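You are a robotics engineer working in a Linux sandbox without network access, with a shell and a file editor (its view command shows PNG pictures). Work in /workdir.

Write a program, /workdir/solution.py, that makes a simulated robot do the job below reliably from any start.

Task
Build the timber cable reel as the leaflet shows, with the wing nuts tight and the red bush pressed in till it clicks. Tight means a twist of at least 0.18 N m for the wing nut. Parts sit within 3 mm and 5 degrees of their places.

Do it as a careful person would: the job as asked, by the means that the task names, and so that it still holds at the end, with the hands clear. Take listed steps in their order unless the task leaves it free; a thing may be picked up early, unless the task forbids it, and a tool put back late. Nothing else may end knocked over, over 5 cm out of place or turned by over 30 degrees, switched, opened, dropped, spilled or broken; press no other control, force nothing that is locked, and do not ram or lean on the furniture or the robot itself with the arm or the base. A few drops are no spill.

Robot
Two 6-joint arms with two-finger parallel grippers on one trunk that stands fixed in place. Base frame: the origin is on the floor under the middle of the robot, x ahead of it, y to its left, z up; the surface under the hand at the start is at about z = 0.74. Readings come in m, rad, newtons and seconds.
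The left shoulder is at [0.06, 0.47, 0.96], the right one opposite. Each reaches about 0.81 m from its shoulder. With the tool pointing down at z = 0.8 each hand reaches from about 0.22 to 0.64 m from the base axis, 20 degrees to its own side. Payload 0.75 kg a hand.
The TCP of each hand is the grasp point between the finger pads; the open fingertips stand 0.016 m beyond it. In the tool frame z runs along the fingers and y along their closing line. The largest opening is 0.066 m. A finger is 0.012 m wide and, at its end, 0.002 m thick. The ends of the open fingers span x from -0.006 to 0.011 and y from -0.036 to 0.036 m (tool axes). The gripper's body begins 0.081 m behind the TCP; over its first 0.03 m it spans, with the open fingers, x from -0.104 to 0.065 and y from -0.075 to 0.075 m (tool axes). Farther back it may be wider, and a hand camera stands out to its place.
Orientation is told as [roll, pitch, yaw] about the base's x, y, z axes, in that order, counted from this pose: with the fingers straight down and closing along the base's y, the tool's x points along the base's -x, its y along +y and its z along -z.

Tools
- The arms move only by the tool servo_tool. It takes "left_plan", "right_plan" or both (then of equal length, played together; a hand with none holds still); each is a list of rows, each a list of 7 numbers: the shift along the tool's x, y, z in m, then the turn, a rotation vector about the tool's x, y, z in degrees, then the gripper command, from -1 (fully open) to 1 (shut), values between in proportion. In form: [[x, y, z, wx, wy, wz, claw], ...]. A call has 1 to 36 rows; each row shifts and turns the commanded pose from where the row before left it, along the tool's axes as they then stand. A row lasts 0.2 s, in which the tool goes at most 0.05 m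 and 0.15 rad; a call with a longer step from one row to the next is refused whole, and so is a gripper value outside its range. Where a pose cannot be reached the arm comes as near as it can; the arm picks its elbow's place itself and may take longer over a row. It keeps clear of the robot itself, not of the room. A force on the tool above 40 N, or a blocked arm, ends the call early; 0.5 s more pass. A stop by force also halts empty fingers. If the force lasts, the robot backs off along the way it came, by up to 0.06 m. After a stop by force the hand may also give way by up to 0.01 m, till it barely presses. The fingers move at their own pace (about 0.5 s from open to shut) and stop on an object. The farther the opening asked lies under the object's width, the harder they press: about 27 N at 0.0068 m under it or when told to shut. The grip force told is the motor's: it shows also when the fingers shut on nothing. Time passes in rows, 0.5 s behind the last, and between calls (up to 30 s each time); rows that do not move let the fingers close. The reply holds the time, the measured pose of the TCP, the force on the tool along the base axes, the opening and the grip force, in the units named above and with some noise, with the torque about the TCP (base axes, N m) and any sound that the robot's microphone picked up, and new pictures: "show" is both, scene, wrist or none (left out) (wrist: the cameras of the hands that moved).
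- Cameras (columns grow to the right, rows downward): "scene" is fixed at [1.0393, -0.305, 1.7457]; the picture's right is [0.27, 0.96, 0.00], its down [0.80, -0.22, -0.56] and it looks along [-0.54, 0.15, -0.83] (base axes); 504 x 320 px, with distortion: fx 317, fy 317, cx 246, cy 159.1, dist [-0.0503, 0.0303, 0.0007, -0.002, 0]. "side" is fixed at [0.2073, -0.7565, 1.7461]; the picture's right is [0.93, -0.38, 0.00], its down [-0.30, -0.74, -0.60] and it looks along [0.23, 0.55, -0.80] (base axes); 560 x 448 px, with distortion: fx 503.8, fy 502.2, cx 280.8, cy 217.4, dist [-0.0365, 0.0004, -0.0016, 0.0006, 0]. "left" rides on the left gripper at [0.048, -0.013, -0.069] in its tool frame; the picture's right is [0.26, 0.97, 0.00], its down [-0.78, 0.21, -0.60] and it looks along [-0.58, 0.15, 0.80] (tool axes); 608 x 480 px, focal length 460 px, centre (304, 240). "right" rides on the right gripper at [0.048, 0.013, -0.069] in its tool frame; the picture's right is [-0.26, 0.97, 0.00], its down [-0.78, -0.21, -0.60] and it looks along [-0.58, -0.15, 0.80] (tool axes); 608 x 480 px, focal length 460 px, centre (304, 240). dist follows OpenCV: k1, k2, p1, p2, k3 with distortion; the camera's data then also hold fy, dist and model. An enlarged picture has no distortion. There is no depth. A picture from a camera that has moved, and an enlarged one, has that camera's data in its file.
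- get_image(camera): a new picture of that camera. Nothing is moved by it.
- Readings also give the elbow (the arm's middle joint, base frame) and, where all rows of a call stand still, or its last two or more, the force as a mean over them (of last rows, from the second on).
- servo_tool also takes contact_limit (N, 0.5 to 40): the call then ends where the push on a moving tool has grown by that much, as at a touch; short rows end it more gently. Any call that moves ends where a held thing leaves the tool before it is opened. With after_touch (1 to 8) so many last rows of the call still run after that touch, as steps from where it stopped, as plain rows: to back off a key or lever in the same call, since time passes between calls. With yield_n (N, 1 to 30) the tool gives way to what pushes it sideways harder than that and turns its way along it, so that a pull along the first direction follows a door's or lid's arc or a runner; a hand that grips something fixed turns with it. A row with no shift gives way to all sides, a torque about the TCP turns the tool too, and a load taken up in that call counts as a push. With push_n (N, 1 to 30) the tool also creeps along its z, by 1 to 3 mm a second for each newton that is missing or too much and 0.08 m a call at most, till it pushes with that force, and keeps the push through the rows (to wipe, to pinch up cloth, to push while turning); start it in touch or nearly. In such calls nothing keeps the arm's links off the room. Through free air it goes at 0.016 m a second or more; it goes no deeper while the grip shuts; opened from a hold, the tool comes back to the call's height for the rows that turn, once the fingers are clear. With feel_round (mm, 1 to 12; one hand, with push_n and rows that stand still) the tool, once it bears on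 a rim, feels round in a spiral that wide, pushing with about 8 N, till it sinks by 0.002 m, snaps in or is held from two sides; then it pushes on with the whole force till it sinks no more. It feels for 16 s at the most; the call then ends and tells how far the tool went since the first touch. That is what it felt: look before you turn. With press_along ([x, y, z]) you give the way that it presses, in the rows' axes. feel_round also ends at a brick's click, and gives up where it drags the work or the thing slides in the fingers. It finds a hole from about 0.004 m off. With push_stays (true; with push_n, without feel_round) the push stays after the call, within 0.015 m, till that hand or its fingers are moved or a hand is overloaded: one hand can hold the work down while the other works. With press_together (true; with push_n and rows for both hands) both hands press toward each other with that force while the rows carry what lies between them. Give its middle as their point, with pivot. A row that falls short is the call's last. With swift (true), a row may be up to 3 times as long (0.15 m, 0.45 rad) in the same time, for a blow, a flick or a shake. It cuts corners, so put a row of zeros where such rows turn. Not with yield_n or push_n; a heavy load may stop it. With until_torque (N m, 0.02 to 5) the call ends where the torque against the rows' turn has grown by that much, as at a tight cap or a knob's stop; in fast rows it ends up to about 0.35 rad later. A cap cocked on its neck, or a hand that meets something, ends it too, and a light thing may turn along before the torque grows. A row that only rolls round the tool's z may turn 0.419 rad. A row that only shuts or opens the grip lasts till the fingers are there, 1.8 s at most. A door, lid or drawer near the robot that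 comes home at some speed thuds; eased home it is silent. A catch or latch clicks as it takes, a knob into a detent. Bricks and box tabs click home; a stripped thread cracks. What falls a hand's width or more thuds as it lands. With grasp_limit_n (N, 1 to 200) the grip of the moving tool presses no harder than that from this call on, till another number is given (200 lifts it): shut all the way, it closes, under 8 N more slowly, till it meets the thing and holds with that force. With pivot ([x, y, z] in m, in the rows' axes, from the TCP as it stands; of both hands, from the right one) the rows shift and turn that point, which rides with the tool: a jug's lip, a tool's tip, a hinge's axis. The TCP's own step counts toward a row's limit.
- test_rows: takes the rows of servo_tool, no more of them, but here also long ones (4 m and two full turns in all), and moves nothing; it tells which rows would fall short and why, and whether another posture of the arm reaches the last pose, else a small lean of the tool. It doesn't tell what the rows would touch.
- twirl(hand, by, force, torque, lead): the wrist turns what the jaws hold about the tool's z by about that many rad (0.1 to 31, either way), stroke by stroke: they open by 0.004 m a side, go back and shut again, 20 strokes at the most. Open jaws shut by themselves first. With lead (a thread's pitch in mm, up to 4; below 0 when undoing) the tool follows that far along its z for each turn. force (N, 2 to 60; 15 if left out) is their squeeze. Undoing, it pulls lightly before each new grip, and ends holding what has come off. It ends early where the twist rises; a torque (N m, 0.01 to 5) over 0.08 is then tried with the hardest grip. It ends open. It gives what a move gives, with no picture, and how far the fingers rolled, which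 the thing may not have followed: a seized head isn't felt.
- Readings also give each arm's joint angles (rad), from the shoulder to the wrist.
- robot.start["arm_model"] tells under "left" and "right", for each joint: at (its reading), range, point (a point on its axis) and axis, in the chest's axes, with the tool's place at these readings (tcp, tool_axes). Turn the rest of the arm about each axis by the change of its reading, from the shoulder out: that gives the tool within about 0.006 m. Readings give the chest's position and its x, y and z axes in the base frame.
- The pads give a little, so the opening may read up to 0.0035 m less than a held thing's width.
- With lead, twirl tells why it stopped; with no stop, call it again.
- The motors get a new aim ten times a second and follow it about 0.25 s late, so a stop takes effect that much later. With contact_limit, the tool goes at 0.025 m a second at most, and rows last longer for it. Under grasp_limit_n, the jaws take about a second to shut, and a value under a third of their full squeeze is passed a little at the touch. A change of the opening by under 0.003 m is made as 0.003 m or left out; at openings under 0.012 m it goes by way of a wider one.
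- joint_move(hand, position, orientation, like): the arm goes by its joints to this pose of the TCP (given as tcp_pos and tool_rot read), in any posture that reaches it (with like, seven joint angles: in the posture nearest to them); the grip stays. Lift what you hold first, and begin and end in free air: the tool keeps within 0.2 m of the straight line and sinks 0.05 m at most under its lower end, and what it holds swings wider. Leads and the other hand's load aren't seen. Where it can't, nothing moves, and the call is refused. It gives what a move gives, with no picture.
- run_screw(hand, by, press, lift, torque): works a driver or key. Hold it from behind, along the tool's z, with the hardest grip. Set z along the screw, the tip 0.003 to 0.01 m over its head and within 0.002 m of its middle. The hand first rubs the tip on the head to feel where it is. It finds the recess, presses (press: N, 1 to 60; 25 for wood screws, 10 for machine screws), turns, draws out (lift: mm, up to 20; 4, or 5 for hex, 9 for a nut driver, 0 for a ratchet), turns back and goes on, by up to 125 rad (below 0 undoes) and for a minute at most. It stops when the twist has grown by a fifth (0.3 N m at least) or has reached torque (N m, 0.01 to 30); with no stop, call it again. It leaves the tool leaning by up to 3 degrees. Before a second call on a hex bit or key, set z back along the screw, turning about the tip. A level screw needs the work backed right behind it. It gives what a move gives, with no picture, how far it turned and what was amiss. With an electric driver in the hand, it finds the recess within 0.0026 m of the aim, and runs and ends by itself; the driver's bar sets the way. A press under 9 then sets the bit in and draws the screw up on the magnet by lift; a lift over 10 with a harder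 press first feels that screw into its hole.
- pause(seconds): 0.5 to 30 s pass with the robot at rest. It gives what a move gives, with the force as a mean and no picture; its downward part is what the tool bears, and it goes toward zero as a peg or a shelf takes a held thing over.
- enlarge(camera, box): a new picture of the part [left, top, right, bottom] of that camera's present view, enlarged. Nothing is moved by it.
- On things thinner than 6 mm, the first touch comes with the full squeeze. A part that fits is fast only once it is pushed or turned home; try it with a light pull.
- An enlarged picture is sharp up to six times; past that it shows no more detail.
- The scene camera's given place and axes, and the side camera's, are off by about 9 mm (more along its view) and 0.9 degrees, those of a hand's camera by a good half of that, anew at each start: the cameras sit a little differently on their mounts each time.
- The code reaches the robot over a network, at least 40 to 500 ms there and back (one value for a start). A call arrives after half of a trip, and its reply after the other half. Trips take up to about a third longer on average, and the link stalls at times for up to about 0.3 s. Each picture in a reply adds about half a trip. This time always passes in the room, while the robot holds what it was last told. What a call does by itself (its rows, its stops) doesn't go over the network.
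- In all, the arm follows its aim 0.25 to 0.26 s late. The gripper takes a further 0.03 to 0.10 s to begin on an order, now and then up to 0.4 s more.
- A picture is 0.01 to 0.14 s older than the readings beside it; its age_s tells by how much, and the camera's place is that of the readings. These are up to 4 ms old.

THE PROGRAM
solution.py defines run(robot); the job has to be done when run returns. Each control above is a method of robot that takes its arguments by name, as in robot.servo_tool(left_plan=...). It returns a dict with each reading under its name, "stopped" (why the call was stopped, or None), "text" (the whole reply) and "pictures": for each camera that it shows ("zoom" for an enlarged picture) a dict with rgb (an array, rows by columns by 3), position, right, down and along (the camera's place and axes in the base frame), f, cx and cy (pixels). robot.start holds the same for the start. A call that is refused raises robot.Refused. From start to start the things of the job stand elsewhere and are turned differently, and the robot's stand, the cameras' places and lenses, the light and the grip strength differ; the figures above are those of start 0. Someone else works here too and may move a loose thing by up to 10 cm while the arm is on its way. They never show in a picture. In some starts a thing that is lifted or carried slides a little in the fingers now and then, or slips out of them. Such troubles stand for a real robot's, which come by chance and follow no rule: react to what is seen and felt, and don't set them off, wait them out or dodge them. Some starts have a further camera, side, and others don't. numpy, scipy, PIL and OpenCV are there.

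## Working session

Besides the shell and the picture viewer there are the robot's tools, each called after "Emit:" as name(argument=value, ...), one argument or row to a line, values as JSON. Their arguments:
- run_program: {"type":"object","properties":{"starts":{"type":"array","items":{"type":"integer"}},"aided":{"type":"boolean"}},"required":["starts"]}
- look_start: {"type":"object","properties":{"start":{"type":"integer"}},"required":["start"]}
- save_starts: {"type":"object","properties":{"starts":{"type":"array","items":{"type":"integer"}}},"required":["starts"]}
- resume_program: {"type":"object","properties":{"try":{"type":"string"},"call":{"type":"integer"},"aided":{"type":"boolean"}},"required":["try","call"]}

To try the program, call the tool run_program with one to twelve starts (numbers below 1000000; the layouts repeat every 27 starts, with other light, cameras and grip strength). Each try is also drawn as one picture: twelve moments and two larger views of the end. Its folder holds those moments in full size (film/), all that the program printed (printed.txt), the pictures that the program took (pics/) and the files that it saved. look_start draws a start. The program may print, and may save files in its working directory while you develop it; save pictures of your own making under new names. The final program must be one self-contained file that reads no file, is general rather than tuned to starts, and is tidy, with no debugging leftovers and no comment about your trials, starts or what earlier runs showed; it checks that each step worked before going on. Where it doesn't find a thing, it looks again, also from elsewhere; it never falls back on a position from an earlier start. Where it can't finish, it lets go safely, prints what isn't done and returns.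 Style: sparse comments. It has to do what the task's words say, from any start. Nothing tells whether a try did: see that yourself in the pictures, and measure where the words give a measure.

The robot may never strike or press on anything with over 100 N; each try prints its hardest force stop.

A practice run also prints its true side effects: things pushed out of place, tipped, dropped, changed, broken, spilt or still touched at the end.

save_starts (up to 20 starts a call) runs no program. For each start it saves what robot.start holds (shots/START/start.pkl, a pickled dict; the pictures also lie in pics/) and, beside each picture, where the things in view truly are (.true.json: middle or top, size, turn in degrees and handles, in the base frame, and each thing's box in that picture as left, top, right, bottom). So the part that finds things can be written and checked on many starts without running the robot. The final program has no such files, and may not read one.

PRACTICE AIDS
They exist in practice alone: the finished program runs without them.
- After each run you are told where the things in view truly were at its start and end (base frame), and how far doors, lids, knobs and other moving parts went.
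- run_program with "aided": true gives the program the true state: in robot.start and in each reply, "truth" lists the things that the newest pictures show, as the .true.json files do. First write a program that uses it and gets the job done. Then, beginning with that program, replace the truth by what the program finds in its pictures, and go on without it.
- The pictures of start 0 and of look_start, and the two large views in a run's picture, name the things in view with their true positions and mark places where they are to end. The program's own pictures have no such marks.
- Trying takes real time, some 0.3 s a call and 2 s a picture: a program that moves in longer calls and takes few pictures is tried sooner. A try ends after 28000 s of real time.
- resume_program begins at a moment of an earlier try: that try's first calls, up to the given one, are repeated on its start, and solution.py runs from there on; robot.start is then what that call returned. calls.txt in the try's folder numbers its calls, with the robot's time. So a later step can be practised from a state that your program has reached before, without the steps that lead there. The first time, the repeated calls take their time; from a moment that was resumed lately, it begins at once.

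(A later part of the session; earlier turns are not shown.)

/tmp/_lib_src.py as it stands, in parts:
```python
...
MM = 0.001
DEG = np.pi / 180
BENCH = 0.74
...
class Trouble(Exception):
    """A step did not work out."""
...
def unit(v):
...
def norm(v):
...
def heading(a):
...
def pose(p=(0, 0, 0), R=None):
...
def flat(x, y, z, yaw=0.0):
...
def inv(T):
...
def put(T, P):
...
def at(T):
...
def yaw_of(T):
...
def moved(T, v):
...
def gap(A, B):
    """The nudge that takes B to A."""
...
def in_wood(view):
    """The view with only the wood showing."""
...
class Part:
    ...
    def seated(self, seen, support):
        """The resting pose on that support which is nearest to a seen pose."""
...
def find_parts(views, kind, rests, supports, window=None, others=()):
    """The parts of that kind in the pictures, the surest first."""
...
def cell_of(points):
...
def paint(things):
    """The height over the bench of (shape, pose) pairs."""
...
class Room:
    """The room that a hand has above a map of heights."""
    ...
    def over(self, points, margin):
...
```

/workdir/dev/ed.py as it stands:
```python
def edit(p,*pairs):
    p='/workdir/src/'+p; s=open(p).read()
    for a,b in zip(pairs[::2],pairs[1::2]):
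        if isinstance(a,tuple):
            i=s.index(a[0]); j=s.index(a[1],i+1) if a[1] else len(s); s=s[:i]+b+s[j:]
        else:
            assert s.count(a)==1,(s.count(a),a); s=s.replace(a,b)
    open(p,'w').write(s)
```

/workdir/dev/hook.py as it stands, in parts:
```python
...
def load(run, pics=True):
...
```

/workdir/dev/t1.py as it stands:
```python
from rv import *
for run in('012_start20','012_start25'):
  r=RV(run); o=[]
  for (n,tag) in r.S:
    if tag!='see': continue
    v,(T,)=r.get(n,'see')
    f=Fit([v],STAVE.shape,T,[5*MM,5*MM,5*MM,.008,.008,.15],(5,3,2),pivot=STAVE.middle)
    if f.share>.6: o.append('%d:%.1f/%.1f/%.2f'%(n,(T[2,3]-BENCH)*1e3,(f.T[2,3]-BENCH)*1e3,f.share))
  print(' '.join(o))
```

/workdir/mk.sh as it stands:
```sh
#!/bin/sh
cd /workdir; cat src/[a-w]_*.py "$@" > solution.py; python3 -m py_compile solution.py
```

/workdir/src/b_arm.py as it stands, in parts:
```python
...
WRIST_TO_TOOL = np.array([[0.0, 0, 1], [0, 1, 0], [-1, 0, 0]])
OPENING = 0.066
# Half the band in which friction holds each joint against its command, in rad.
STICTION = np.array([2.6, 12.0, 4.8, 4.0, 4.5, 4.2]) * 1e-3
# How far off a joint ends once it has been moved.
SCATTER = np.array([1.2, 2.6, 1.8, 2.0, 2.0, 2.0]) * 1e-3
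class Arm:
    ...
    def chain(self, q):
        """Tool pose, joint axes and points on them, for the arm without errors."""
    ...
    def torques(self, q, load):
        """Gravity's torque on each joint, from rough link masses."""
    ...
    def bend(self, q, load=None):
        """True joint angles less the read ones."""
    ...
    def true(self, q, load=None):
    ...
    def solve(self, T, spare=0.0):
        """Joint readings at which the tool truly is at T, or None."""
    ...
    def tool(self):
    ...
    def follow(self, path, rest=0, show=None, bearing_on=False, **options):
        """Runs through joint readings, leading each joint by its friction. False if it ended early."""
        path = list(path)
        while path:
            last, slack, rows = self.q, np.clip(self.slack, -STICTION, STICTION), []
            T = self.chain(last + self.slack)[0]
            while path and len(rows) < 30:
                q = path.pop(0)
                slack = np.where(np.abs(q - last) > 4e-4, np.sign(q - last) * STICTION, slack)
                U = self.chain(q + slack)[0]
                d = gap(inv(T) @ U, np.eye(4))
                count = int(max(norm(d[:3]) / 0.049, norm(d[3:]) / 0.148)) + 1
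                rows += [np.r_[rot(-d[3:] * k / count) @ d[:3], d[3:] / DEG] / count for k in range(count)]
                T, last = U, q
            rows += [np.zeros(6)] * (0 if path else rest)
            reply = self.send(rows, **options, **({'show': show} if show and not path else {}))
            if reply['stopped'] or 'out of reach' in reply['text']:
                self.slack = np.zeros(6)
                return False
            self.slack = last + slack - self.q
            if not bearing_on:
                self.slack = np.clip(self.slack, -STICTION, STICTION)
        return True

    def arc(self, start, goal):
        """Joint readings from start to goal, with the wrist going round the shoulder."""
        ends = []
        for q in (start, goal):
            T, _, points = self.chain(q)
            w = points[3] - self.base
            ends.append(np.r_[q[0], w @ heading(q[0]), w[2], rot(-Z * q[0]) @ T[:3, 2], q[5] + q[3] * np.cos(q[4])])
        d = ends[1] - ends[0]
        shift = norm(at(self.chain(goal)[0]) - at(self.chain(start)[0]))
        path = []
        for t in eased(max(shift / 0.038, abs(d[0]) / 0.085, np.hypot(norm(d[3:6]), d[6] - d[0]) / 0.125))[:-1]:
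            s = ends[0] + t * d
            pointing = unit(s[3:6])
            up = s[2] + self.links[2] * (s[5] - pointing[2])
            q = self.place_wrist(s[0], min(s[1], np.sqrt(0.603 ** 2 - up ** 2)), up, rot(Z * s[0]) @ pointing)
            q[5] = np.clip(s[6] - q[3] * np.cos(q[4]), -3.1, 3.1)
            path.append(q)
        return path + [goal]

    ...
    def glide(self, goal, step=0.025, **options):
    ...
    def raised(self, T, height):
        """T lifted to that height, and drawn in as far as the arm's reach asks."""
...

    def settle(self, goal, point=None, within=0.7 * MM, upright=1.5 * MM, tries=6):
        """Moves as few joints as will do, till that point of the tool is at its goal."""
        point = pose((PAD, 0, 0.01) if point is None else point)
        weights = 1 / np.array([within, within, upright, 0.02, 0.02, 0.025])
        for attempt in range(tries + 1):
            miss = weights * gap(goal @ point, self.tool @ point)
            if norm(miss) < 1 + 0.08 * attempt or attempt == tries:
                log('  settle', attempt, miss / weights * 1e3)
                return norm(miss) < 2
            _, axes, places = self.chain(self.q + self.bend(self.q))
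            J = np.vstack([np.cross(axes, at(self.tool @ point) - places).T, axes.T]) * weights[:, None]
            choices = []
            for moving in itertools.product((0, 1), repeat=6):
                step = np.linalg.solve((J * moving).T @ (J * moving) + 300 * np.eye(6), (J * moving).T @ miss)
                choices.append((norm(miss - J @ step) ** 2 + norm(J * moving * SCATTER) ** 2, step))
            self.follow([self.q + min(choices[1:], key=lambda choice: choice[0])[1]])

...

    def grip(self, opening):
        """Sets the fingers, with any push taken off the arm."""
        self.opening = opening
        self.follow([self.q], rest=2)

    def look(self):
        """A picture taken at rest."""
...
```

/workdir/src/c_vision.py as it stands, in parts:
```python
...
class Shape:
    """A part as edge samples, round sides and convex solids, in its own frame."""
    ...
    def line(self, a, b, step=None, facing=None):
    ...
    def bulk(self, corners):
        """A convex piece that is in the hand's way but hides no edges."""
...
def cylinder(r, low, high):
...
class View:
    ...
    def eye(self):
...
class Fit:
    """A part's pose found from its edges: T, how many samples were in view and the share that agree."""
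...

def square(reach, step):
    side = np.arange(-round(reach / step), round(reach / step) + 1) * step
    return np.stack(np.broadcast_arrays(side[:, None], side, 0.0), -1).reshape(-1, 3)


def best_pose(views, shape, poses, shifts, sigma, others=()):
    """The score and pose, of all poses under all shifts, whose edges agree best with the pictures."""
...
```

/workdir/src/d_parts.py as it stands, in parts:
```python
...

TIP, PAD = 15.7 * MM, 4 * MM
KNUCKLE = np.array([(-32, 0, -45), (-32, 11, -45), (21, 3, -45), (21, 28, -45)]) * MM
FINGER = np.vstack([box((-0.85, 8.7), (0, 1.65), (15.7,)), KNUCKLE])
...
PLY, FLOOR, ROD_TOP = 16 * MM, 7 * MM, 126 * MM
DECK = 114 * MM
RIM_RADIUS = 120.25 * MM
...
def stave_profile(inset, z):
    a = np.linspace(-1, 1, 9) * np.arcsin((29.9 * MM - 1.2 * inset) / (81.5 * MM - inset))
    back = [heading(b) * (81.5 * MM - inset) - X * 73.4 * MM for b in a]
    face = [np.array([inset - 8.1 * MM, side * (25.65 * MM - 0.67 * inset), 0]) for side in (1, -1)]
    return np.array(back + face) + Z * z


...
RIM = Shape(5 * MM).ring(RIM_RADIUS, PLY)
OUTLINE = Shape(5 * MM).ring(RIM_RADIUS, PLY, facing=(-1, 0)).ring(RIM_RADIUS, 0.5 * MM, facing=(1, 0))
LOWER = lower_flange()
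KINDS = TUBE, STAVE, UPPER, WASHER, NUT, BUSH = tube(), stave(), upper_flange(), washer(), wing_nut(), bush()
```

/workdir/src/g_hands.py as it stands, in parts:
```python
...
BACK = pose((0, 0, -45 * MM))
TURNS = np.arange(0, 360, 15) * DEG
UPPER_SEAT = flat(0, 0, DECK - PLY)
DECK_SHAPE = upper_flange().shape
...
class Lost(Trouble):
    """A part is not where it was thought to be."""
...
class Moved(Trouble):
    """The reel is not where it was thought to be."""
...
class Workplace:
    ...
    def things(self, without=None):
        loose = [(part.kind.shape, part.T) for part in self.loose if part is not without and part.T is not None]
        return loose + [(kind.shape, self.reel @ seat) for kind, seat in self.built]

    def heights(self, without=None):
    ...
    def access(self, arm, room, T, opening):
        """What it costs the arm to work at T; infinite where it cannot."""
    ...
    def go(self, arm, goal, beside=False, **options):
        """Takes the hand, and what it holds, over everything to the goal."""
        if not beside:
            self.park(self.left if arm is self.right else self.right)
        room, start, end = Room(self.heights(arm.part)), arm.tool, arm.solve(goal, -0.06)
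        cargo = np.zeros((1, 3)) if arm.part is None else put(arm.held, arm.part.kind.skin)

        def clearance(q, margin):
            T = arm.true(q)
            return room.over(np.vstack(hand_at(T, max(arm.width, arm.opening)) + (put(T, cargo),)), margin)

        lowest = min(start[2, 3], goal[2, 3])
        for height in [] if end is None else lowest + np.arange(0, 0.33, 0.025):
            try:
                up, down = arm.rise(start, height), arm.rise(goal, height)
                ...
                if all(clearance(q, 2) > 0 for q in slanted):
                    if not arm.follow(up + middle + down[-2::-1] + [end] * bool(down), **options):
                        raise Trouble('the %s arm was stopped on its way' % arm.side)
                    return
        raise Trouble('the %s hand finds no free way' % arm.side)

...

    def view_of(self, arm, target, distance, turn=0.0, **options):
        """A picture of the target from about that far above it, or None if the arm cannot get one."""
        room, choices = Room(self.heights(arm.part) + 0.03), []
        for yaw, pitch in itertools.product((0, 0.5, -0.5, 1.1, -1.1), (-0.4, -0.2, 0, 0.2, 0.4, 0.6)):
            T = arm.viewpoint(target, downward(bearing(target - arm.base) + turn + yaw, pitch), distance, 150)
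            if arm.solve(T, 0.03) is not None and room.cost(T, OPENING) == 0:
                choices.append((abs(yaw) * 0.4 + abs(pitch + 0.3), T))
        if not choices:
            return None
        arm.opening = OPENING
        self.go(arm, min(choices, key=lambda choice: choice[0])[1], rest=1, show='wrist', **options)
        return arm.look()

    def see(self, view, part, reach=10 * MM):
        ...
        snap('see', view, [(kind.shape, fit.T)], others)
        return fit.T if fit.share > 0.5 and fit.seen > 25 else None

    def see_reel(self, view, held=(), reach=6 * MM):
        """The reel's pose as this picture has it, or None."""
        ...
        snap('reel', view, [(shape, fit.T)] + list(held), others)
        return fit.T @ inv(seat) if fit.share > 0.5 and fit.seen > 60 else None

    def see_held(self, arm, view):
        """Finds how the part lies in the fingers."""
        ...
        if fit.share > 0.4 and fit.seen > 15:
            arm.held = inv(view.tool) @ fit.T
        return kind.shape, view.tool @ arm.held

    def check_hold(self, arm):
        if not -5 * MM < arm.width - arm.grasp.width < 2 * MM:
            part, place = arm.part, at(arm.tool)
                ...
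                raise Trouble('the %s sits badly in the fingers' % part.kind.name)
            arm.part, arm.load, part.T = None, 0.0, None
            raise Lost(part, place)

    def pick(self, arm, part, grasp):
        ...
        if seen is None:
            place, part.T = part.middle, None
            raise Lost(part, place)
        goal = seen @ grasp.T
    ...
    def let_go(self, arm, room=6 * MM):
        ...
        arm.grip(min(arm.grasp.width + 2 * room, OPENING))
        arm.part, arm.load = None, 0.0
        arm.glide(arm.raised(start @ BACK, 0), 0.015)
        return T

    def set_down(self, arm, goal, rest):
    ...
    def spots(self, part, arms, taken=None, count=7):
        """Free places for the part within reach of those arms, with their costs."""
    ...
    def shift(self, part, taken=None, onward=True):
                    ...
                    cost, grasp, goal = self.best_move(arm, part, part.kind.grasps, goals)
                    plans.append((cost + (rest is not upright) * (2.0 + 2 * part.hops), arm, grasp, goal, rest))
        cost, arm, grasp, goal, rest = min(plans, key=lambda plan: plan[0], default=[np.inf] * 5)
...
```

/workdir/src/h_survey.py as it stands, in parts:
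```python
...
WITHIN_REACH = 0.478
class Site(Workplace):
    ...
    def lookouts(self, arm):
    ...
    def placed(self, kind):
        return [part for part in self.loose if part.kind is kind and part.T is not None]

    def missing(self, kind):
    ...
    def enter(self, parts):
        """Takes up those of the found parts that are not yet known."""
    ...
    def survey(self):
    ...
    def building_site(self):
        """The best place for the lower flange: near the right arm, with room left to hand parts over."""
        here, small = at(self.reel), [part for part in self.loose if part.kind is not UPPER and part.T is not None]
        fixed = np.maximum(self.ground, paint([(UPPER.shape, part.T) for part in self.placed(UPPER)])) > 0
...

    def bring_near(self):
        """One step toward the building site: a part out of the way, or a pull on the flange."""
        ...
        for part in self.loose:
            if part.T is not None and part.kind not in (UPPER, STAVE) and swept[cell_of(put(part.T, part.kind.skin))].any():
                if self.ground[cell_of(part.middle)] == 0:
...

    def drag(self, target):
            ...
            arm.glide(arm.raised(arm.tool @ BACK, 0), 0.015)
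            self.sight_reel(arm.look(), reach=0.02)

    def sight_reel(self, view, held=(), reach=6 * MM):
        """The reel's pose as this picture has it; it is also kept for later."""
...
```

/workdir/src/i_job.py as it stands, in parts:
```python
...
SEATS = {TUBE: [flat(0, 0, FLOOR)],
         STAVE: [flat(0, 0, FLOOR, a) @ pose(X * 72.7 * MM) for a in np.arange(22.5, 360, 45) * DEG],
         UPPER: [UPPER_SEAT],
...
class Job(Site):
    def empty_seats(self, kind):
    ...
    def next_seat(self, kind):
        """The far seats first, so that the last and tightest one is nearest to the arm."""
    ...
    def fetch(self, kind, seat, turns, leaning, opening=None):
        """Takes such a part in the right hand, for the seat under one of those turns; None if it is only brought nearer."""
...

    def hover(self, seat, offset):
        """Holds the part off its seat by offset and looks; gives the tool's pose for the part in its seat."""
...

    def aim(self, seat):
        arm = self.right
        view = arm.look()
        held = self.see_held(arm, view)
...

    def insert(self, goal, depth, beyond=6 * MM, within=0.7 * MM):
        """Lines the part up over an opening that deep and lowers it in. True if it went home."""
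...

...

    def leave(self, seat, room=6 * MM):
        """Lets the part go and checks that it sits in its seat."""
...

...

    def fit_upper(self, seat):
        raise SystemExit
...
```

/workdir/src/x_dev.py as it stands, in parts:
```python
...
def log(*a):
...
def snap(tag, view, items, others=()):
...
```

```bash
cd /workdir/dev; python3 - <<'E'
from ed import edit
edit('d_parts.py',
"""np.arcsin((29.9 * MM - 1.2 * inset) / (81.5 * MM - inset))
    back = [heading(b) * (81.5 * MM - inset) - X * 73.4 * MM for b in a]
    face = [np.array([inset - 8.1 * MM, side * (25.65 * MM - 0.67 * inset), 0]) for side in (1, -1)]""",
"""np.arcsin((30.4 * MM - 1.2 * inset) / (81.5 * MM - inset))
    back = [heading(b) * (81.5 * MM - inset) - X * 73.05 * MM for b in a]
    face = [np.array([inset - 8.45 * MM, side * (26.05 * MM - 0.67 * inset), 0]) for side in (1, -1)]""")
edit('b_arm.py',
"""# Half the band in which friction holds each joint against its command, in rad.
STICTION = np.array([2.6, 12.0, 4.8, 4.0, 4.5, 4.2]) * 1e-3
""","""# Half the band in which friction holds each joint against its command, in rad; the shoulder's grows with its load.
STICTION = np.array([2.6, 2.0, 4.8, 4.0, 4.5, 4.2]) * 1e-3
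SHOULDER = np.eye(6)[1]
""",
"""        while path:
            last, slack, rows = self.q, np.clip(self.slack, -STICTION, STICTION), []
""","""        band = STICTION + SHOULDER * 0.0017 * abs(self.torques(path[-1], self.load)[1])
        while path:
            last, slack, rows = self.q, np.clip(self.slack, -band, band), []
""",
"np.sign(q - last) * STICTION, slack)","np.sign(q - last) * band, slack)",
"                self.slack = np.clip(self.slack, -STICTION, STICTION)","                self.slack = np.clip(self.slack, -band, band)",
"""            q[5] = np.clip(s[6] - q[3] * np.cos(q[4]), -3.1, 3.1)
            path.append(q)""","""            q[5] = s[6] - q[3] * np.cos(q[4])
            path.append(np.clip(q, self.limits[:, 0] + 0.06, self.limits[:, 1] - 0.06))""",
("    def settle(self","    def grip(self"),
'''    def jacobian(self, q, point):
        _, axes, places = self.chain(q + self.bend(q))
        return np.vstack([np.cross(axes, put(self.true(q), point) - places).T, axes.T])

    def dipped(self, point, z):
        """The joints as they are, but with the shoulder turned till that point of the tool is at z."""
        q = self.q
        for _ in range(2):
            q = q + SHOULDER * (z - put(self.true(q), point)[2]) / self.jacobian(q, point)[2, 1]
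        return q

    def settle(self, goal, point=(PAD, 0, 0.01), within=0.7 * MM, upright=None, tries=6):
        """Moves as few joints as will do, till that point of the tool is at its goal.

        Without upright, the point is only lined up, so that the shoulder alone will lower it to the goal."""
        weights = 1 / np.array([within, within, upright or 1, 0.02, 0.02, 0.025])
        for attempt in range(tries + 1):
            q = self.q if upright else self.dipped(point, put(goal, point)[2])
            miss = weights * gap(goal @ pose(point), self.true(q) @ pose(point))
            if norm(miss) < 1 + 0.1 * attempt or attempt == tries:
                log('  settle', attempt, miss / weights * 1e3, round((self.tool[2, 3] - goal[2, 3]) * 1e3, 1))
                return
            J = self.jacobian(q, point)
            J = (J if upright else J - np.outer(J[:, 1], J[2] / J[2, 1])) * weights[:, None]
            choices = []
            for moving in itertools.product((0, 1), repeat=6):
                step = np.linalg.solve((J * moving).T @ (J * moving) + 300 * np.eye(6), (J * moving).T @ miss)
                choices.append((norm(miss - J @ step) ** 2 + norm(J * moving * SCATTER) ** 2, step))
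            step = min(choices[1:], key=lambda choice: choice[0])[1]
            if not upright and put(self.true(self.q + step), point)[2] < put(goal, point)[2] + 1.5 * MM:
                step -= SHOULDER * 0.006
            self.follow([self.q + step])

    def poise(self, goal, point, height):
        """The pose from which the shoulder alone lowers that point of the tool by height to its goal."""
        q = self.solve(goal, -0.06)
        if q is None:
            raise Trouble('the %s hand does not reach there' % self.side)
        return self.true(q + SHOULDER * height / self.jacobian(q, point)[2, 1])

    def dip(self, point, z, beyond, step=4 * MM):
        """Lowers that point to z by the shoulder alone, and gives its height once it is there or borne."""
        start = self.q
        for extra in np.arange(0, beyond + 1e-6, step):
            aim = self.dipped(point, z - extra)
            self.follow([start + SHOULDER * (aim - start)], bearing_on=True)
            height = put(self.tool, point)[2]
            if height < z + 1.5 * MM:
                break
        log('  dip', extra * 1e3, round((height - z) * 1e3, 1))
        return height

    def press(self, goal, beyond, step=0.008):
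        """Goes to the goal and bears down; gives how far above the goal the tool stays."""
        path = self.line(self.tool, goal, step)
        lever = self.jacobian(path[-1], np.zeros(3))[2]
        push = np.array([0, lever[1], 0.6 * lever[2], 0, 0, 0])
        self.follow(path + [path[-1] - push * beyond / (push @ lever)], bearing_on=True)
        return self.tool[2, 3] - goal[2, 3]

    def touch_down(self, goal):
        """Goes down to the goal and on, till something bears the tool."""
        self.glide(moved(goal, Z * 2 * MM), 0.008)
        start = self.q
        for beyond in np.arange(3, 20, 4) * MM:
            aim = self.dipped(np.zeros(3), goal[2, 3] - beyond)
            self.follow([start + SHOULDER * (aim - start)], bearing_on=True)
            if self.tool[2, 3] - goal[2, 3] + beyond > 3.5 * MM:
                break
        log('  touch', beyond * 1e3, gap(self.tool, goal) * 1e3)
        return self.tool[2, 3] - goal[2, 3]

''')
edit('c_vision.py','def square(reach, step):',
'''def ranged(T, prior, point, eye, spread, axes=np.eye(3)):
    """T slid along the line of sight toward the prior, since size tells the range only roughly."""
    sight, off = unit(put(T, point) - eye), put(T, point) - put(prior, point)
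    a, b = sight @ axes / spread, off @ axes / spread
    return moved(T, sight * np.clip(-(a @ b) / (a @ a + (2.2 * MM) ** -2), -4 * MM, 4 * MM))


def square(reach, step):''')
edit('g_hands.py',
"        return fit.T if fit.share > 0.5 and fit.seen > 25 else None",
"""        if fit.share > 0.5 and fit.seen > 25:
            return ranged(fit.T, part.T, kind.grasps[0].contact, view.eye, np.array([1, 1, 1.2 * MM]))""",
"            arm.held = inv(view.tool) @ fit.T\n",
"            arm.held = inv(view.tool) @ ranged(fit.T, known, contact, view.eye, np.array([1.5, 1, 2.5]) * MM, axes)\n",
"if fit.share > 0.5 and fit.seen > 60 else None","if fit.share > 0.68 and fit.seen > 40 else None",
"def view_of(self, arm, target, distance, turn=0.0, **options):","def view_of(self, arm, target, distance, turn=0.0, lean=-0.3, **options):",
"(-0.4, -0.2, 0, 0.2, 0.4, 0.6)):","np.arange(-0.4, 0.9, 0.2)):",
"abs(pitch + 0.3), T))","abs(pitch - lean), T))",
"""        arm.opening = OPENING
        self.go(arm, min(choices""","""        arm.opening = OPENING if arm.part is None else 0
        self.go(arm, min(choices""",
"""                    plans.append((cost + (rest is not upright) * (2.0 + 2 * part.hops), arm, grasp, goal, rest))""",
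"""                    cost += (rest is not upright) * (2.0 + 2 * part.hops) + 0.6 * (arm is self.left)
                    plans.append((cost, arm, grasp, goal, rest))""",
"""                    if not arm.follow(up + middle + down[-2::-1] + [end] * bool(down), **options):
""","""                    if not arm.follow(up + middle + down[-2::-1] + [end] * bool(down), **options):
                        self.check_hold(arm)
""",
"        if not -5 * MM < arm.width - arm.grasp.width < 2 * MM:","        if arm.part is not None and not -5 * MM < arm.width - arm.grasp.width < 2 * MM:",
"            arm.part, arm.load, part.T = None, 0.0, None\n","            arm.part, arm.load = None, 0.0\n",
"""            place, part.T = part.middle, None
            raise Lost(part, place)""","            raise Lost(part, part.middle)",
"for part in self.loose if part is not without and part.T is not None]","for part in self.loose if part is not without and part is not self.right.part]")
edit('h_survey.py',
"if part.kind is kind and part.T is not None]","if part.kind is kind]",
"if part.kind is not UPPER and part.T is not None]","if part.kind is not UPPER]",
"if part.T is not None and part.kind not in","if part.kind not in",
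"            self.sight_reel(arm.look(), reach=0.02)\n",'''            self.find_reel()

    def find_reel(self):
        """Looks for the reel near its last place, and takes it to have turned by the least that fits."""
        shape, seat = (DECK_SHAPE, UPPER_SEAT) if self.decked else (LOWER, np.eye(4))
        for arm, turn in itertools.product([arm for arm in self.arms if arm.part is None], (0, 0.9, -0.9)):
            view = self.view_of(arm, at(self.reel @ seat), 0.36, turn)
            if view:
                T = best_pose([in_wood(view)], OUTLINE, [self.reel @ seat], square(0.13, 5 * MM), 5)[1]
                T = Fit([view], RIM, T, [0.02, 0.02, 2 * MM, 0.01, 0.01, 0.001], (14, 8, 4, 2)).T
                turns = [flat(T[0, 3], T[1, 3], BENCH, yaw_of(self.reel) + a) for a in np.arange(-44, 45, 2) * DEG]
                scores = [best_pose([view], shape, [U @ seat], square(2 * MM, 2 * MM), 2.5, self.on_reel(U))[0] for U in turns]
                last, self.reel = self.reel, turns[int(np.argmax(scores))]
                try:
                    return self.sight_reel(view)
                except Moved:
                    self.reel = last
        raise Moved()

    def on_reel(self, reel):
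        return [(kind.shape, reel @ seat) for kind, seat in self.built if kind is not UPPER]
''')
edit('i_job.py',
"pose(X * 72.7 * MM)","pose(X * 72.5 * MM)",
("    def insert(self","    def leave(self"),
'''    def insert(self, goal, depth, beyond=5 * MM, least=None):
        """Lines the part up over an opening that deep and lowers it in. True if it went home."""
        arm, foot = self.right, at(self.right.held)
        entry = moved(goal, Z * (depth - 1 * MM))
        above = arm.poise(entry, foot, 6 * MM)
        arm.follow(arm.line(arm.tool, moved(above, Z * 5 * MM), 0.012) + [arm.solve(above, -0.06)])
        arm.settle(entry, foot)
        level = put(entry, foot)[2]
        entered = arm.dip(foot, level - 3.5 * MM, 8 * MM) < level - 1.2 * MM
        left = arm.press(goal, beyond, 0.005) if entered else depth
        log('  insert', entered, gap(arm.tool @ arm.held, goal @ arm.held) * 1e3)
        self.check_hold(arm)
        if left > (least or 3.5 * MM):
            arm.glide(moved(arm.tool, Z * (depth + 6 * MM - arm.tool[2, 3] + goal[2, 3])), 0.01)
        return left <= (least or 3.5 * MM)

    def lower_in(self, seat, offset, depth, aim=None, **options):
        arm, aim = self.right, aim or self.aim
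        self.go(arm, moved(self.reel @ seat @ inv(arm.held), offset), rest=1, show='wrist')
        goal = aim(seat)
        for attempt in range(8):
            if self.insert(moved(goal, heading(attempt * 2.4) * (attempt > 1) * 1.5 * MM), depth, **options):
                return
            arm.glide(moved(goal, offset), 0.015, rest=1, show='wrist')
            goal = aim(seat)
        raise Trouble('the %s does not go in' % arm.part.kind.name)

''',
("    def hover(self","    def aim(self"),"",
"""    def aim(self, seat):
""","""    def aim(self, seat):
        \"\"\"The tool's pose that seats the held part, by a look at both the part and the reel.\"\"\"
""",
"""            place, part.T = part.middle, None
            raise Lost(part, place)""","            raise Lost(part, part.middle)",
("    def fit_upper(self",None),
'''    def aim_from_aside(self, seat):
        """Like aim, but the flange hides the reel from its own hand's camera, so the left one looks."""
        arm = self.right
        self.see_held(arm, arm.look())
        view = self.view_of(self.left, at(self.reel) + Z * 0.07, 0.36, lean=0.6, beside=True)
        if view is None:
            return self.reel @ seat @ inv(arm.held)
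        held = arm.tool @ arm.held
        fit = Fit([view], UPPER.shape, held, [4 * MM, 4 * MM, 3 * MM, 0.02, 0.02, 0.02], (10, 6, 3, 2))
        reel = self.see_reel(view, [(UPPER.shape, fit.T)])
        log('  aside', round(fit.share, 2), fit.seen, gap(fit.T, held) * 1e3)
        snap('aside', view, [(UPPER.shape, fit.T)])
        if reel is None:
            raise Moved()
        if fit.share > 0.6:
            self.reel = moved(self.reel, (at(reel @ seat) - at(fit.T) - at(self.reel) + at(held)) * (1, 1, 0))
        return self.reel @ seat @ inv(arm.held)

    def fit_upper(self, seat):
        seat = self.fetch(UPPER, seat, np.arange(4) * np.pi / 2, 0.6)
        if seat is not None:
            depth = ROD_TOP - seat[2, 3]
            self.lower_in(seat, Z * (depth + 0.014), depth, self.aim_from_aside, beyond=10 * MM)
            self.leave(seat)

    def fit_washer(self, seat):
        seat = self.fetch(WASHER, seat, TURNS, 0.2)
        if seat is not None:
            self.lower_in(seat, Z * 0.04, ROD_TOP - DECK, beyond=3 * MM)
            self.leave(seat)

    def fit_nut(self, seat):
        seat = self.fetch(NUT, seat, TURNS, 0.1)
        if seat is not None:
            raise SystemExit

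    def fit_bush(self, seat):
        raise SystemExit

    def search(self, kind, place=None):
        """Looks for missing parts of that kind, lying in any way: first near that place, then all over."""
        levels = [0, 7 * MM, PLY] + [DECK] * self.decked
        rounds = [(arm, target, turn) for turn in (0, 0.9, -0.9) for arm in self.arms for target in self.lookouts(arm)]
        if place is not None:
            arm = min(self.arms, key=lambda arm: norm(place - arm.base))
            rounds = [(arm, np.r_[place[:2], BENCH], turn) for turn in (0, 0.9)] + sorted(
                rounds, key=lambda look: norm(look[1] - place) + abs(look[2]))
        for arm, target, turn in rounds:
            view = self.view_of(arm, target, 0.38, turn)
            if view:
                found = find_parts([view], kind, kind.rests, BENCH + np.array(levels), None, self.on_reel(self.reel))
                self.enter(self.supported(part) for part in found)
                if not self.missing(kind):
                    return
        if not self.placed(kind):
            raise Trouble('a %s cannot be found' % kind.name)

    def supported(self, part):
        """The part, put on the level of what lies under it."""
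        flanges = [(Shape(1).bulk(cylinder(RIM_RADIUS, 0, DECK if self.decked else PLY)), self.reel)]
        flanges += [(Shape(1).bulk(cylinder(RIM_RADIUS, 0, PLY)), other.T) for other in self.placed(UPPER)]
        level = np.maximum(np.minimum(self.ground, 8 * MM), paint(flanges))[cell_of(part.middle)]
        log('  supported', part.T[2, 3] - part.rest.T[2, 3] - BENCH, level)
        part.T = part.seated(part.T, BENCH + level)
        return part

    def step(self):
        """Does the next piece of the job. False once nothing is left."""
        if self.top is None:
            self.survey()
            return True
        if not self.built and norm((at(self.reel) - self.right.base)[:2]) > WITHIN_REACH:
            self.bring_near()
            return True
        steps = self.fit_tube, self.fit_stave, self.fit_upper, self.fit_washer, self.fit_nut, self.fit_bush
        for kind, fit in zip(KINDS, steps):
            if self.empty_seats(kind):
                fit(self.next_seat(kind))
                return True
        return False

    def put_away(self, arm):
        """Sets down what the hand holds, at a free place."""
        part, room = arm.part, Room(self.heights(arm.part))
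        goals = [(cost + (rest is not part.kind.rests[0]), flat(*spot, yaw) @ rest.T, rest)
                 for cost, spot in self.spots(part, {arm}) for yaw in TURNS for rest in {part.kind.rests[0], part.rest}]
        goals = [(cost + self.access(arm, room, goal @ inv(arm.held), arm.grasp.opening), goal, rest) for cost, goal, rest in goals]
        cost, goal, rest = min(goals, key=lambda goal: goal[0], default=[np.inf] * 3)
        if cost == np.inf:
            raise Trouble('there is no room to set the %s down' % part.kind.name)
        self.set_down(arm, goal, rest)

    def recover(self, trouble):
        """Gets the hands clear and finds out how things stand."""
        for arm in self.arms:
            if arm.part is None and not arm.parked:
                arm.grip(min(max(arm.width + 0.012, arm.opening), OPENING))
                arm.glide(arm.raised(arm.tool @ BACK, 0), 0.015)
        if isinstance(trouble, Lost) and trouble.part in self.loose:
            self.loose.remove(trouble.part)
        if isinstance(trouble, Moved):
            self.find_reel()
        for arm in self.arms:
            if arm.part is not None:
                self.put_away(arm)
        if isinstance(trouble, Lost):
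            self.search(trouble.part.kind, trouble.place)

    def work(self):
        trouble = None
        for _ in range(6):
            try:
                if trouble:
                    self.recover(trouble)
                while self.step():
                    pass
                return
            except Trouble as error:
                log('TROUBLE', repr(error))
                print(error)
                trouble = error
''')
E
cd ..; ./mk.sh src/x_dev.py; cd dev; python3 t1.py
```

```text
Traceback (most recent call last):
  File "/workdir/dev/t1.py", line 1, in <module>
    from rv import *
  File "/workdir/dev/rv.py", line 1, in <module>
    from show import *
  File "/workdir/dev/show.py", line 1, in <module>
    from lib import *
  File "/workdir/dev/lib.py", line 4, in <module>
    exec(compile(_src,'/tmp/_lib_src.py','exec'))
    ~~~~^^^^^^^^^^^^^^^^^^^^^^^^^^^^^^^^^^^^^^^^^
  File "/tmp/_lib_src.py", line 132, in <module>
    class Arm:
  File "/tmp/_lib_src.py", line 339, in Arm
    def settle(self, goal, point=(PAD, 0, 0.01), within=0.7 * MM, upright=None, tries=6):
                                  ^^^
NameError: name 'PAD' is not defined
```

```bash
cd /workdir/dev; python3 - <<'E'
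from ed import edit
edit('d_parts.py',"TIP, PAD = 15.7 * MM, 4 * MM\n","")
edit('b_arm.py',"OPENING = 0.066\n","OPENING, TIP, PAD = 66 * MM, 15.7 * MM, 4 * MM\n")
E
cd ..; ./mk.sh src/x_dev.py; cd dev; python3 t1.py
```

```text
74:10.4/6.9/0.86 92:7.5/3.7/0.94 117:8.7/5.3/0.94 119:6.7/4.4/0.78 136:7.8/3.5/0.91 154:8.2/6.4/0.78 156:8.0/7.9/0.86 178:2.4/2.9/0.91 198:9.3/6.8/0.88 200:10.5/6.7/0.87 214:6.7/3.3/0.94 251:8.5/4.3/0.91 253:7.9/5.7/0.75 272:6.9/3.2/0.93 288:13.2/10.7/0.85
130:10.3/6.7/0.90 144:0.3/-0.9/0.71 171:12.4/8.4/0.92
```

Emit:
run_program(
  starts=[0,20,22,25],
  aided=true,
)

```text
start 0: the program ran to its end; ended at 1393 s after 841 calls; force stops 5, the hardest at 47 N; side effects: reel upper is still touched; picture: runs/013_start0/film.png
truly, at the start (base frame, m): lower flange middle [0.445, -0.088, 0.803], turned -9.0 degrees; spindle tube middle [0.594, -0.295, 0.797], turned -57.0 degrees; upper flange middle [0.575, -0.482, 0.756], turned -167.0 degrees; stave middle [0.485, 0.107, 0.796], turned -90.0 degrees; stave middle [0.485, 0.159, 0.796], turned -90.0 degrees; stave middle [0.485, 0.211, 0.796], turned -90.0 degrees; stave middle [0.485, 0.263, 0.796], turned -90.0 degrees; stave middle [0.58, 0.107, 0.796], turned -90.0 degrees; stave middle [0.58, 0.159, 0.796], turned -90.0 degrees; stave middle [0.58, 0.211, 0.796], turned -90.0 degrees; stave middle [0.58, 0.263, 0.796], turned -90.0 degrees; thick washer middle [0.325, 0.095, 0.758], turned -90.0 degrees; thick washer middle [0.325, 0.155, 0.758], turned -90.0 degrees; thick washer middle [0.325, 0.215, 0.758], turned -90.0 degrees; thick washer middle [0.325, 0.275, 0.758], turned -90.0 degrees; wing nut middle [0.301, 0.355, 0.748], turned 60.0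 degrees
truly, at the end (base frame, m): lower flange middle [0.419, -0.164, 0.803], turned 4.0 degrees; spindle tube middle [0.419, -0.164, 0.804], turned -52.0 degrees; upper flange middle [0.419, -0.165, 0.899], turned -171.0 degrees; stave middle [0.397, -0.232, 0.797], turned -109.0 degrees; stave middle [0.451, -0.229, 0.797], turned -64.0 degrees; stave middle [0.485, -0.133, 0.797], turned 26.0 degrees; stave middle [0.388, -0.098, 0.797], turned 115.0 degrees; stave middle [0.487, -0.188, 0.797], turned -19.0 degrees; stave middle [0.443, -0.096, 0.797], turned 71.0 degrees; stave middle [0.351, -0.14, 0.797], turned 161.0 degrees; stave middle [0.354, -0.195, 0.797], turned -154.0 degrees; thick washer middle [0.325, 0.095, 0.758], turned -90.0 degrees; thick washer middle [0.325, 0.155, 0.758], turned -90.0 degrees; thick washer middle [0.325, 0.215, 0.758], turned -90.0 degrees; thick washer middle [0.325, 0.275, 0.758], turned -90.0 degrees; wing nut middle [0.301, 0.355, 0.748], turned 60.0 degrees
the stave was lost from sight
the upper flange does not go in
the upper flange does not go in
the upper flange does not go in
the upper flange does not go in
the upper flange does not go in
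built 9 calls 841 pics 183 cpu 71 clock 1392.5

start 20: the program ran to its end; ended at 862 s after 401 calls; force stops 0; side effects: reel stave6 is still touched; picture: runs/013_start20/film.png
truly, at the start (base frame, m): lower flange middle [0.316, -0.107, 0.803], turned -8.0 degrees; spindle tube middle [0.499, -0.197, 0.797], turned -65.0 degrees; upper flange middle [0.401, -0.438, 0.756], turned -100.0 degrees; stave middle [0.385, 0.107, 0.796], turned -90.0 degrees; stave middle [0.385, 0.159, 0.796], turned -90.0 degrees; stave middle [0.385, 0.211, 0.796], turned -90.0 degrees; stave middle [0.385, 0.263, 0.796], turned -90.0 degrees; stave middle [0.48, 0.107, 0.796], turned -90.0 degrees; stave middle [0.48, 0.159, 0.796], turned -90.0 degrees; stave middle [0.48, 0.211, 0.796], turned -90.0 degrees; stave middle [0.48, 0.263, 0.796], turned -90.0 degrees; thick washer middle [0.225, 0.095, 0.758], turned -90.0 degrees; thick washer middle [0.225, 0.155, 0.758], turned -90.0 degrees; thick washer middle [0.225, 0.215, 0.758], turned -90.0 degrees; thick washer middle [0.225, 0.275, 0.758], turned -90.0 degrees; wing nut middle [0.588, 0.158, 0.748], turned -103.0 degrees
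truly, at the end (base frame, m): lower flange middle [0.315, -0.108, 0.803], turned -8.0 degrees; spindle tube middle [0.315, -0.108, 0.804], turned -75.0 degrees; upper flange middle [0.401, -0.438, 0.756], turned -100.0 degrees; stave middle [0.334, -0.178, 0.797], turned -75.0 degrees; stave middle [0.377, -0.145, 0.797], turned -30.0 degrees; stave middle [0.353, -0.046, 0.797], turned 60.0 degrees; stave middle [0.385, 0.263, 0.796], turned -90.0 degrees; stave middle [0.385, -0.09, 0.797], turned 15.0 degrees; stave middle [0.295, -0.038, 0.797], turned 105.0 degrees; stave middle [0.241, -0.065, 0.817], turned 151.0 degrees; stave middle [0.48, 0.263, 0.796], turned -90.0 degrees; thick washer middle [0.225, 0.095, 0.758], turned -90.0 degrees; thick washer middle [0.225, 0.155, 0.758], turned -90.0 degrees; thick washer middle [0.225, 0.215, 0.758], turned -90.0 degrees; thick washer middle [0.225, 0.275, 0.758], turned -90.0 degrees; wing nut middle [0.588, 0.158, 0.748], turned -103.0 degrees
the reel was lost from sight
the reel was lost from sight
the reel was lost from sight
the reel was lost from sight
the reel was lost from sight
the reel was lost from sight
built 6 calls 401 pics 100 cpu 64 clock 861.5

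start 22: the program ran to its end; ended at 1425 s after 627 calls; force stops 0; side effects: none; picture: runs/013_start22/film.png
truly, at the start (base frame, m): lower flange middle [0.496, -0.094, 0.803], turned 96.0 degrees; spindle tube middle [0.611, -0.276, 0.797], turned -66.0 degrees; upper flange middle [0.403, -0.486, 0.756], turned 87.0 degrees; stave middle [0.485, 0.107, 0.796], turned -90.0 degrees; stave middle [0.485, 0.159, 0.796], turned -90.0 degrees; stave middle [0.485, 0.211, 0.796], turned -90.0 degrees; stave middle [0.485, 0.263, 0.796], turned -90.0 degrees; stave middle [0.58, 0.107, 0.796], turned -90.0 degrees; stave middle [0.58, 0.159, 0.796], turned -90.0 degrees; stave middle [0.58, 0.211, 0.796], turned -90.0 degrees; stave middle [0.58, 0.263, 0.796], turned -90.0 degrees; thick washer middle [0.325, 0.095, 0.758], turned -90.0 degrees; thick washer middle [0.325, 0.155, 0.758], turned -90.0 degrees; thick washer middle [0.325, 0.215, 0.758], turned -90.0 degrees; thick washer middle [0.325, 0.275, 0.758], turned -90.0 degrees; wing nut middle [0.505, 0.384, 0.748], turned 53.0 degrees
truly, at the end (base frame, m): lower flange middle [0.393, -0.163, 0.803], turned 93.0 degrees; spindle tube middle [0.424, -0.174, 0.796], turned -39.0 degrees; upper flange middle [0.392, -0.163, 0.859], turned 93.0 degrees; stave middle [0.369, -0.231, 0.797], turned -109.0 degrees; stave middle [0.457, -0.131, 0.797], turned 26.0 degrees; stave middle [0.363, -0.098, 0.797], turned 116.0 degrees; stave middle [0.469, -0.19, 0.797], turned -19.0 degrees; stave middle [0.417, -0.095, 0.797], turned 71.0 degrees; stave middle [0.325, -0.14, 0.797], turned 161.0 degrees; stave middle [0.328, -0.195, 0.797], turned -154.0 degrees; thick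 washer middle [0.325, 0.095, 0.758], turned -90.0 degrees; thick washer middle [0.325, 0.155, 0.758], turned -90.0 degrees; thick washer middle [0.325, 0.215, 0.758], turned -90.0 degrees; thick washer middle [0.325, 0.275, 0.758], turned -90.0 degrees; wing nut middle [0.505, 0.384, 0.748], turned 53.0 degrees; wing nut middle [0.347, 0.379, 0.748], turned 129.0 degrees
the upper flange was lost from sight
a upper flange cannot be found
a upper flange cannot be found
a upper flange cannot be found
a upper flange cannot be found
a upper flange cannot be found
built 9 calls 627 pics 270 cpu 78 clock 1425.2

start 25: the program ran to its end; ended at 1529 s after 977 calls; force stops 0; side effects: reel upper is still touched; picture: runs/013_start25/film.png
truly, at the start (base frame, m): lower flange middle [0.505, 0.029, 0.803], turned -90.0 degrees; spindle tube middle [0.517, -0.128, 0.797], turned -77.0 degrees; upper flange middle [0.448, -0.378, 0.756], turned -26.0 degrees; stave middle [0.485, 0.207, 0.796], turned -90.0 degrees; stave middle [0.485, 0.259, 0.796], turned -90.0 degrees; stave middle [0.485, 0.311, 0.796], turned -90.0 degrees; stave middle [0.485, 0.363, 0.796], turned -90.0 degrees; stave middle [0.58, 0.207, 0.796], turned -90.0 degrees; stave middle [0.58, 0.259, 0.796], turned -90.0 degrees; stave middle [0.58, 0.311, 0.796], turned -90.0 degrees; stave middle [0.58, 0.363, 0.796], turned -90.0 degrees; thick washer middle [0.325, 0.195, 0.758], turned -90.0 degrees; thick washer middle [0.325, 0.255, 0.758], turned -90.0 degrees; thick washer middle [0.325, 0.315, 0.758], turned -90.0 degrees; thick washer middle [0.325, 0.375, 0.758], turned -90.0 degrees; wing nut middle [0.455, 0.454, 0.748], turned 59.0 degrees
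truly, at the end (base frame, m): lower flange middle [0.376, -0.133, 0.803], turned -89.0 degrees; spindle tube middle [0.376, -0.133, 0.804], turned -61.0 degrees; upper flange middle [0.376, -0.133, 0.897], turned -27.0 degrees; stave middle [0.406, -0.199, 0.797], turned -66.0 degrees; stave middle [0.443, -0.16, 0.797], turned -22.0 degrees; stave middle [0.404, -0.066, 0.797], turned 68.0 degrees; stave middle [0.31, -0.105, 0.797], turned 158.0 degrees; stave middle [0.443, -0.105, 0.797], turned 23.0 degrees; stave middle [0.35, -0.066, 0.797], turned 112.0 degrees; stave middle [0.31, -0.162, 0.797], turned -157.0 degrees; stave middle [0.351, -0.2, 0.797], turned -112.0 degrees; thick washer middle [0.325, 0.195, 0.758], turned -90.0 degrees; thick washer middle [0.325, 0.255, 0.758], turned -90.0 degrees; thick washer middle [0.325, 0.315, 0.758], turned -90.0 degrees; thick washer middle [0.325, 0.375, 0.758], turned -90.0 degrees; wing nut middle [0.455, 0.454, 0.748], turned 59.0 degrees
the reel was lost from sight
the upper flange does not go in
the upper flange does not go in
the upper flange does not go in
the upper flange does not go in
the upper flange does not go in
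built 9 calls 977 pics 201 cpu 76 clock 1528.6
```

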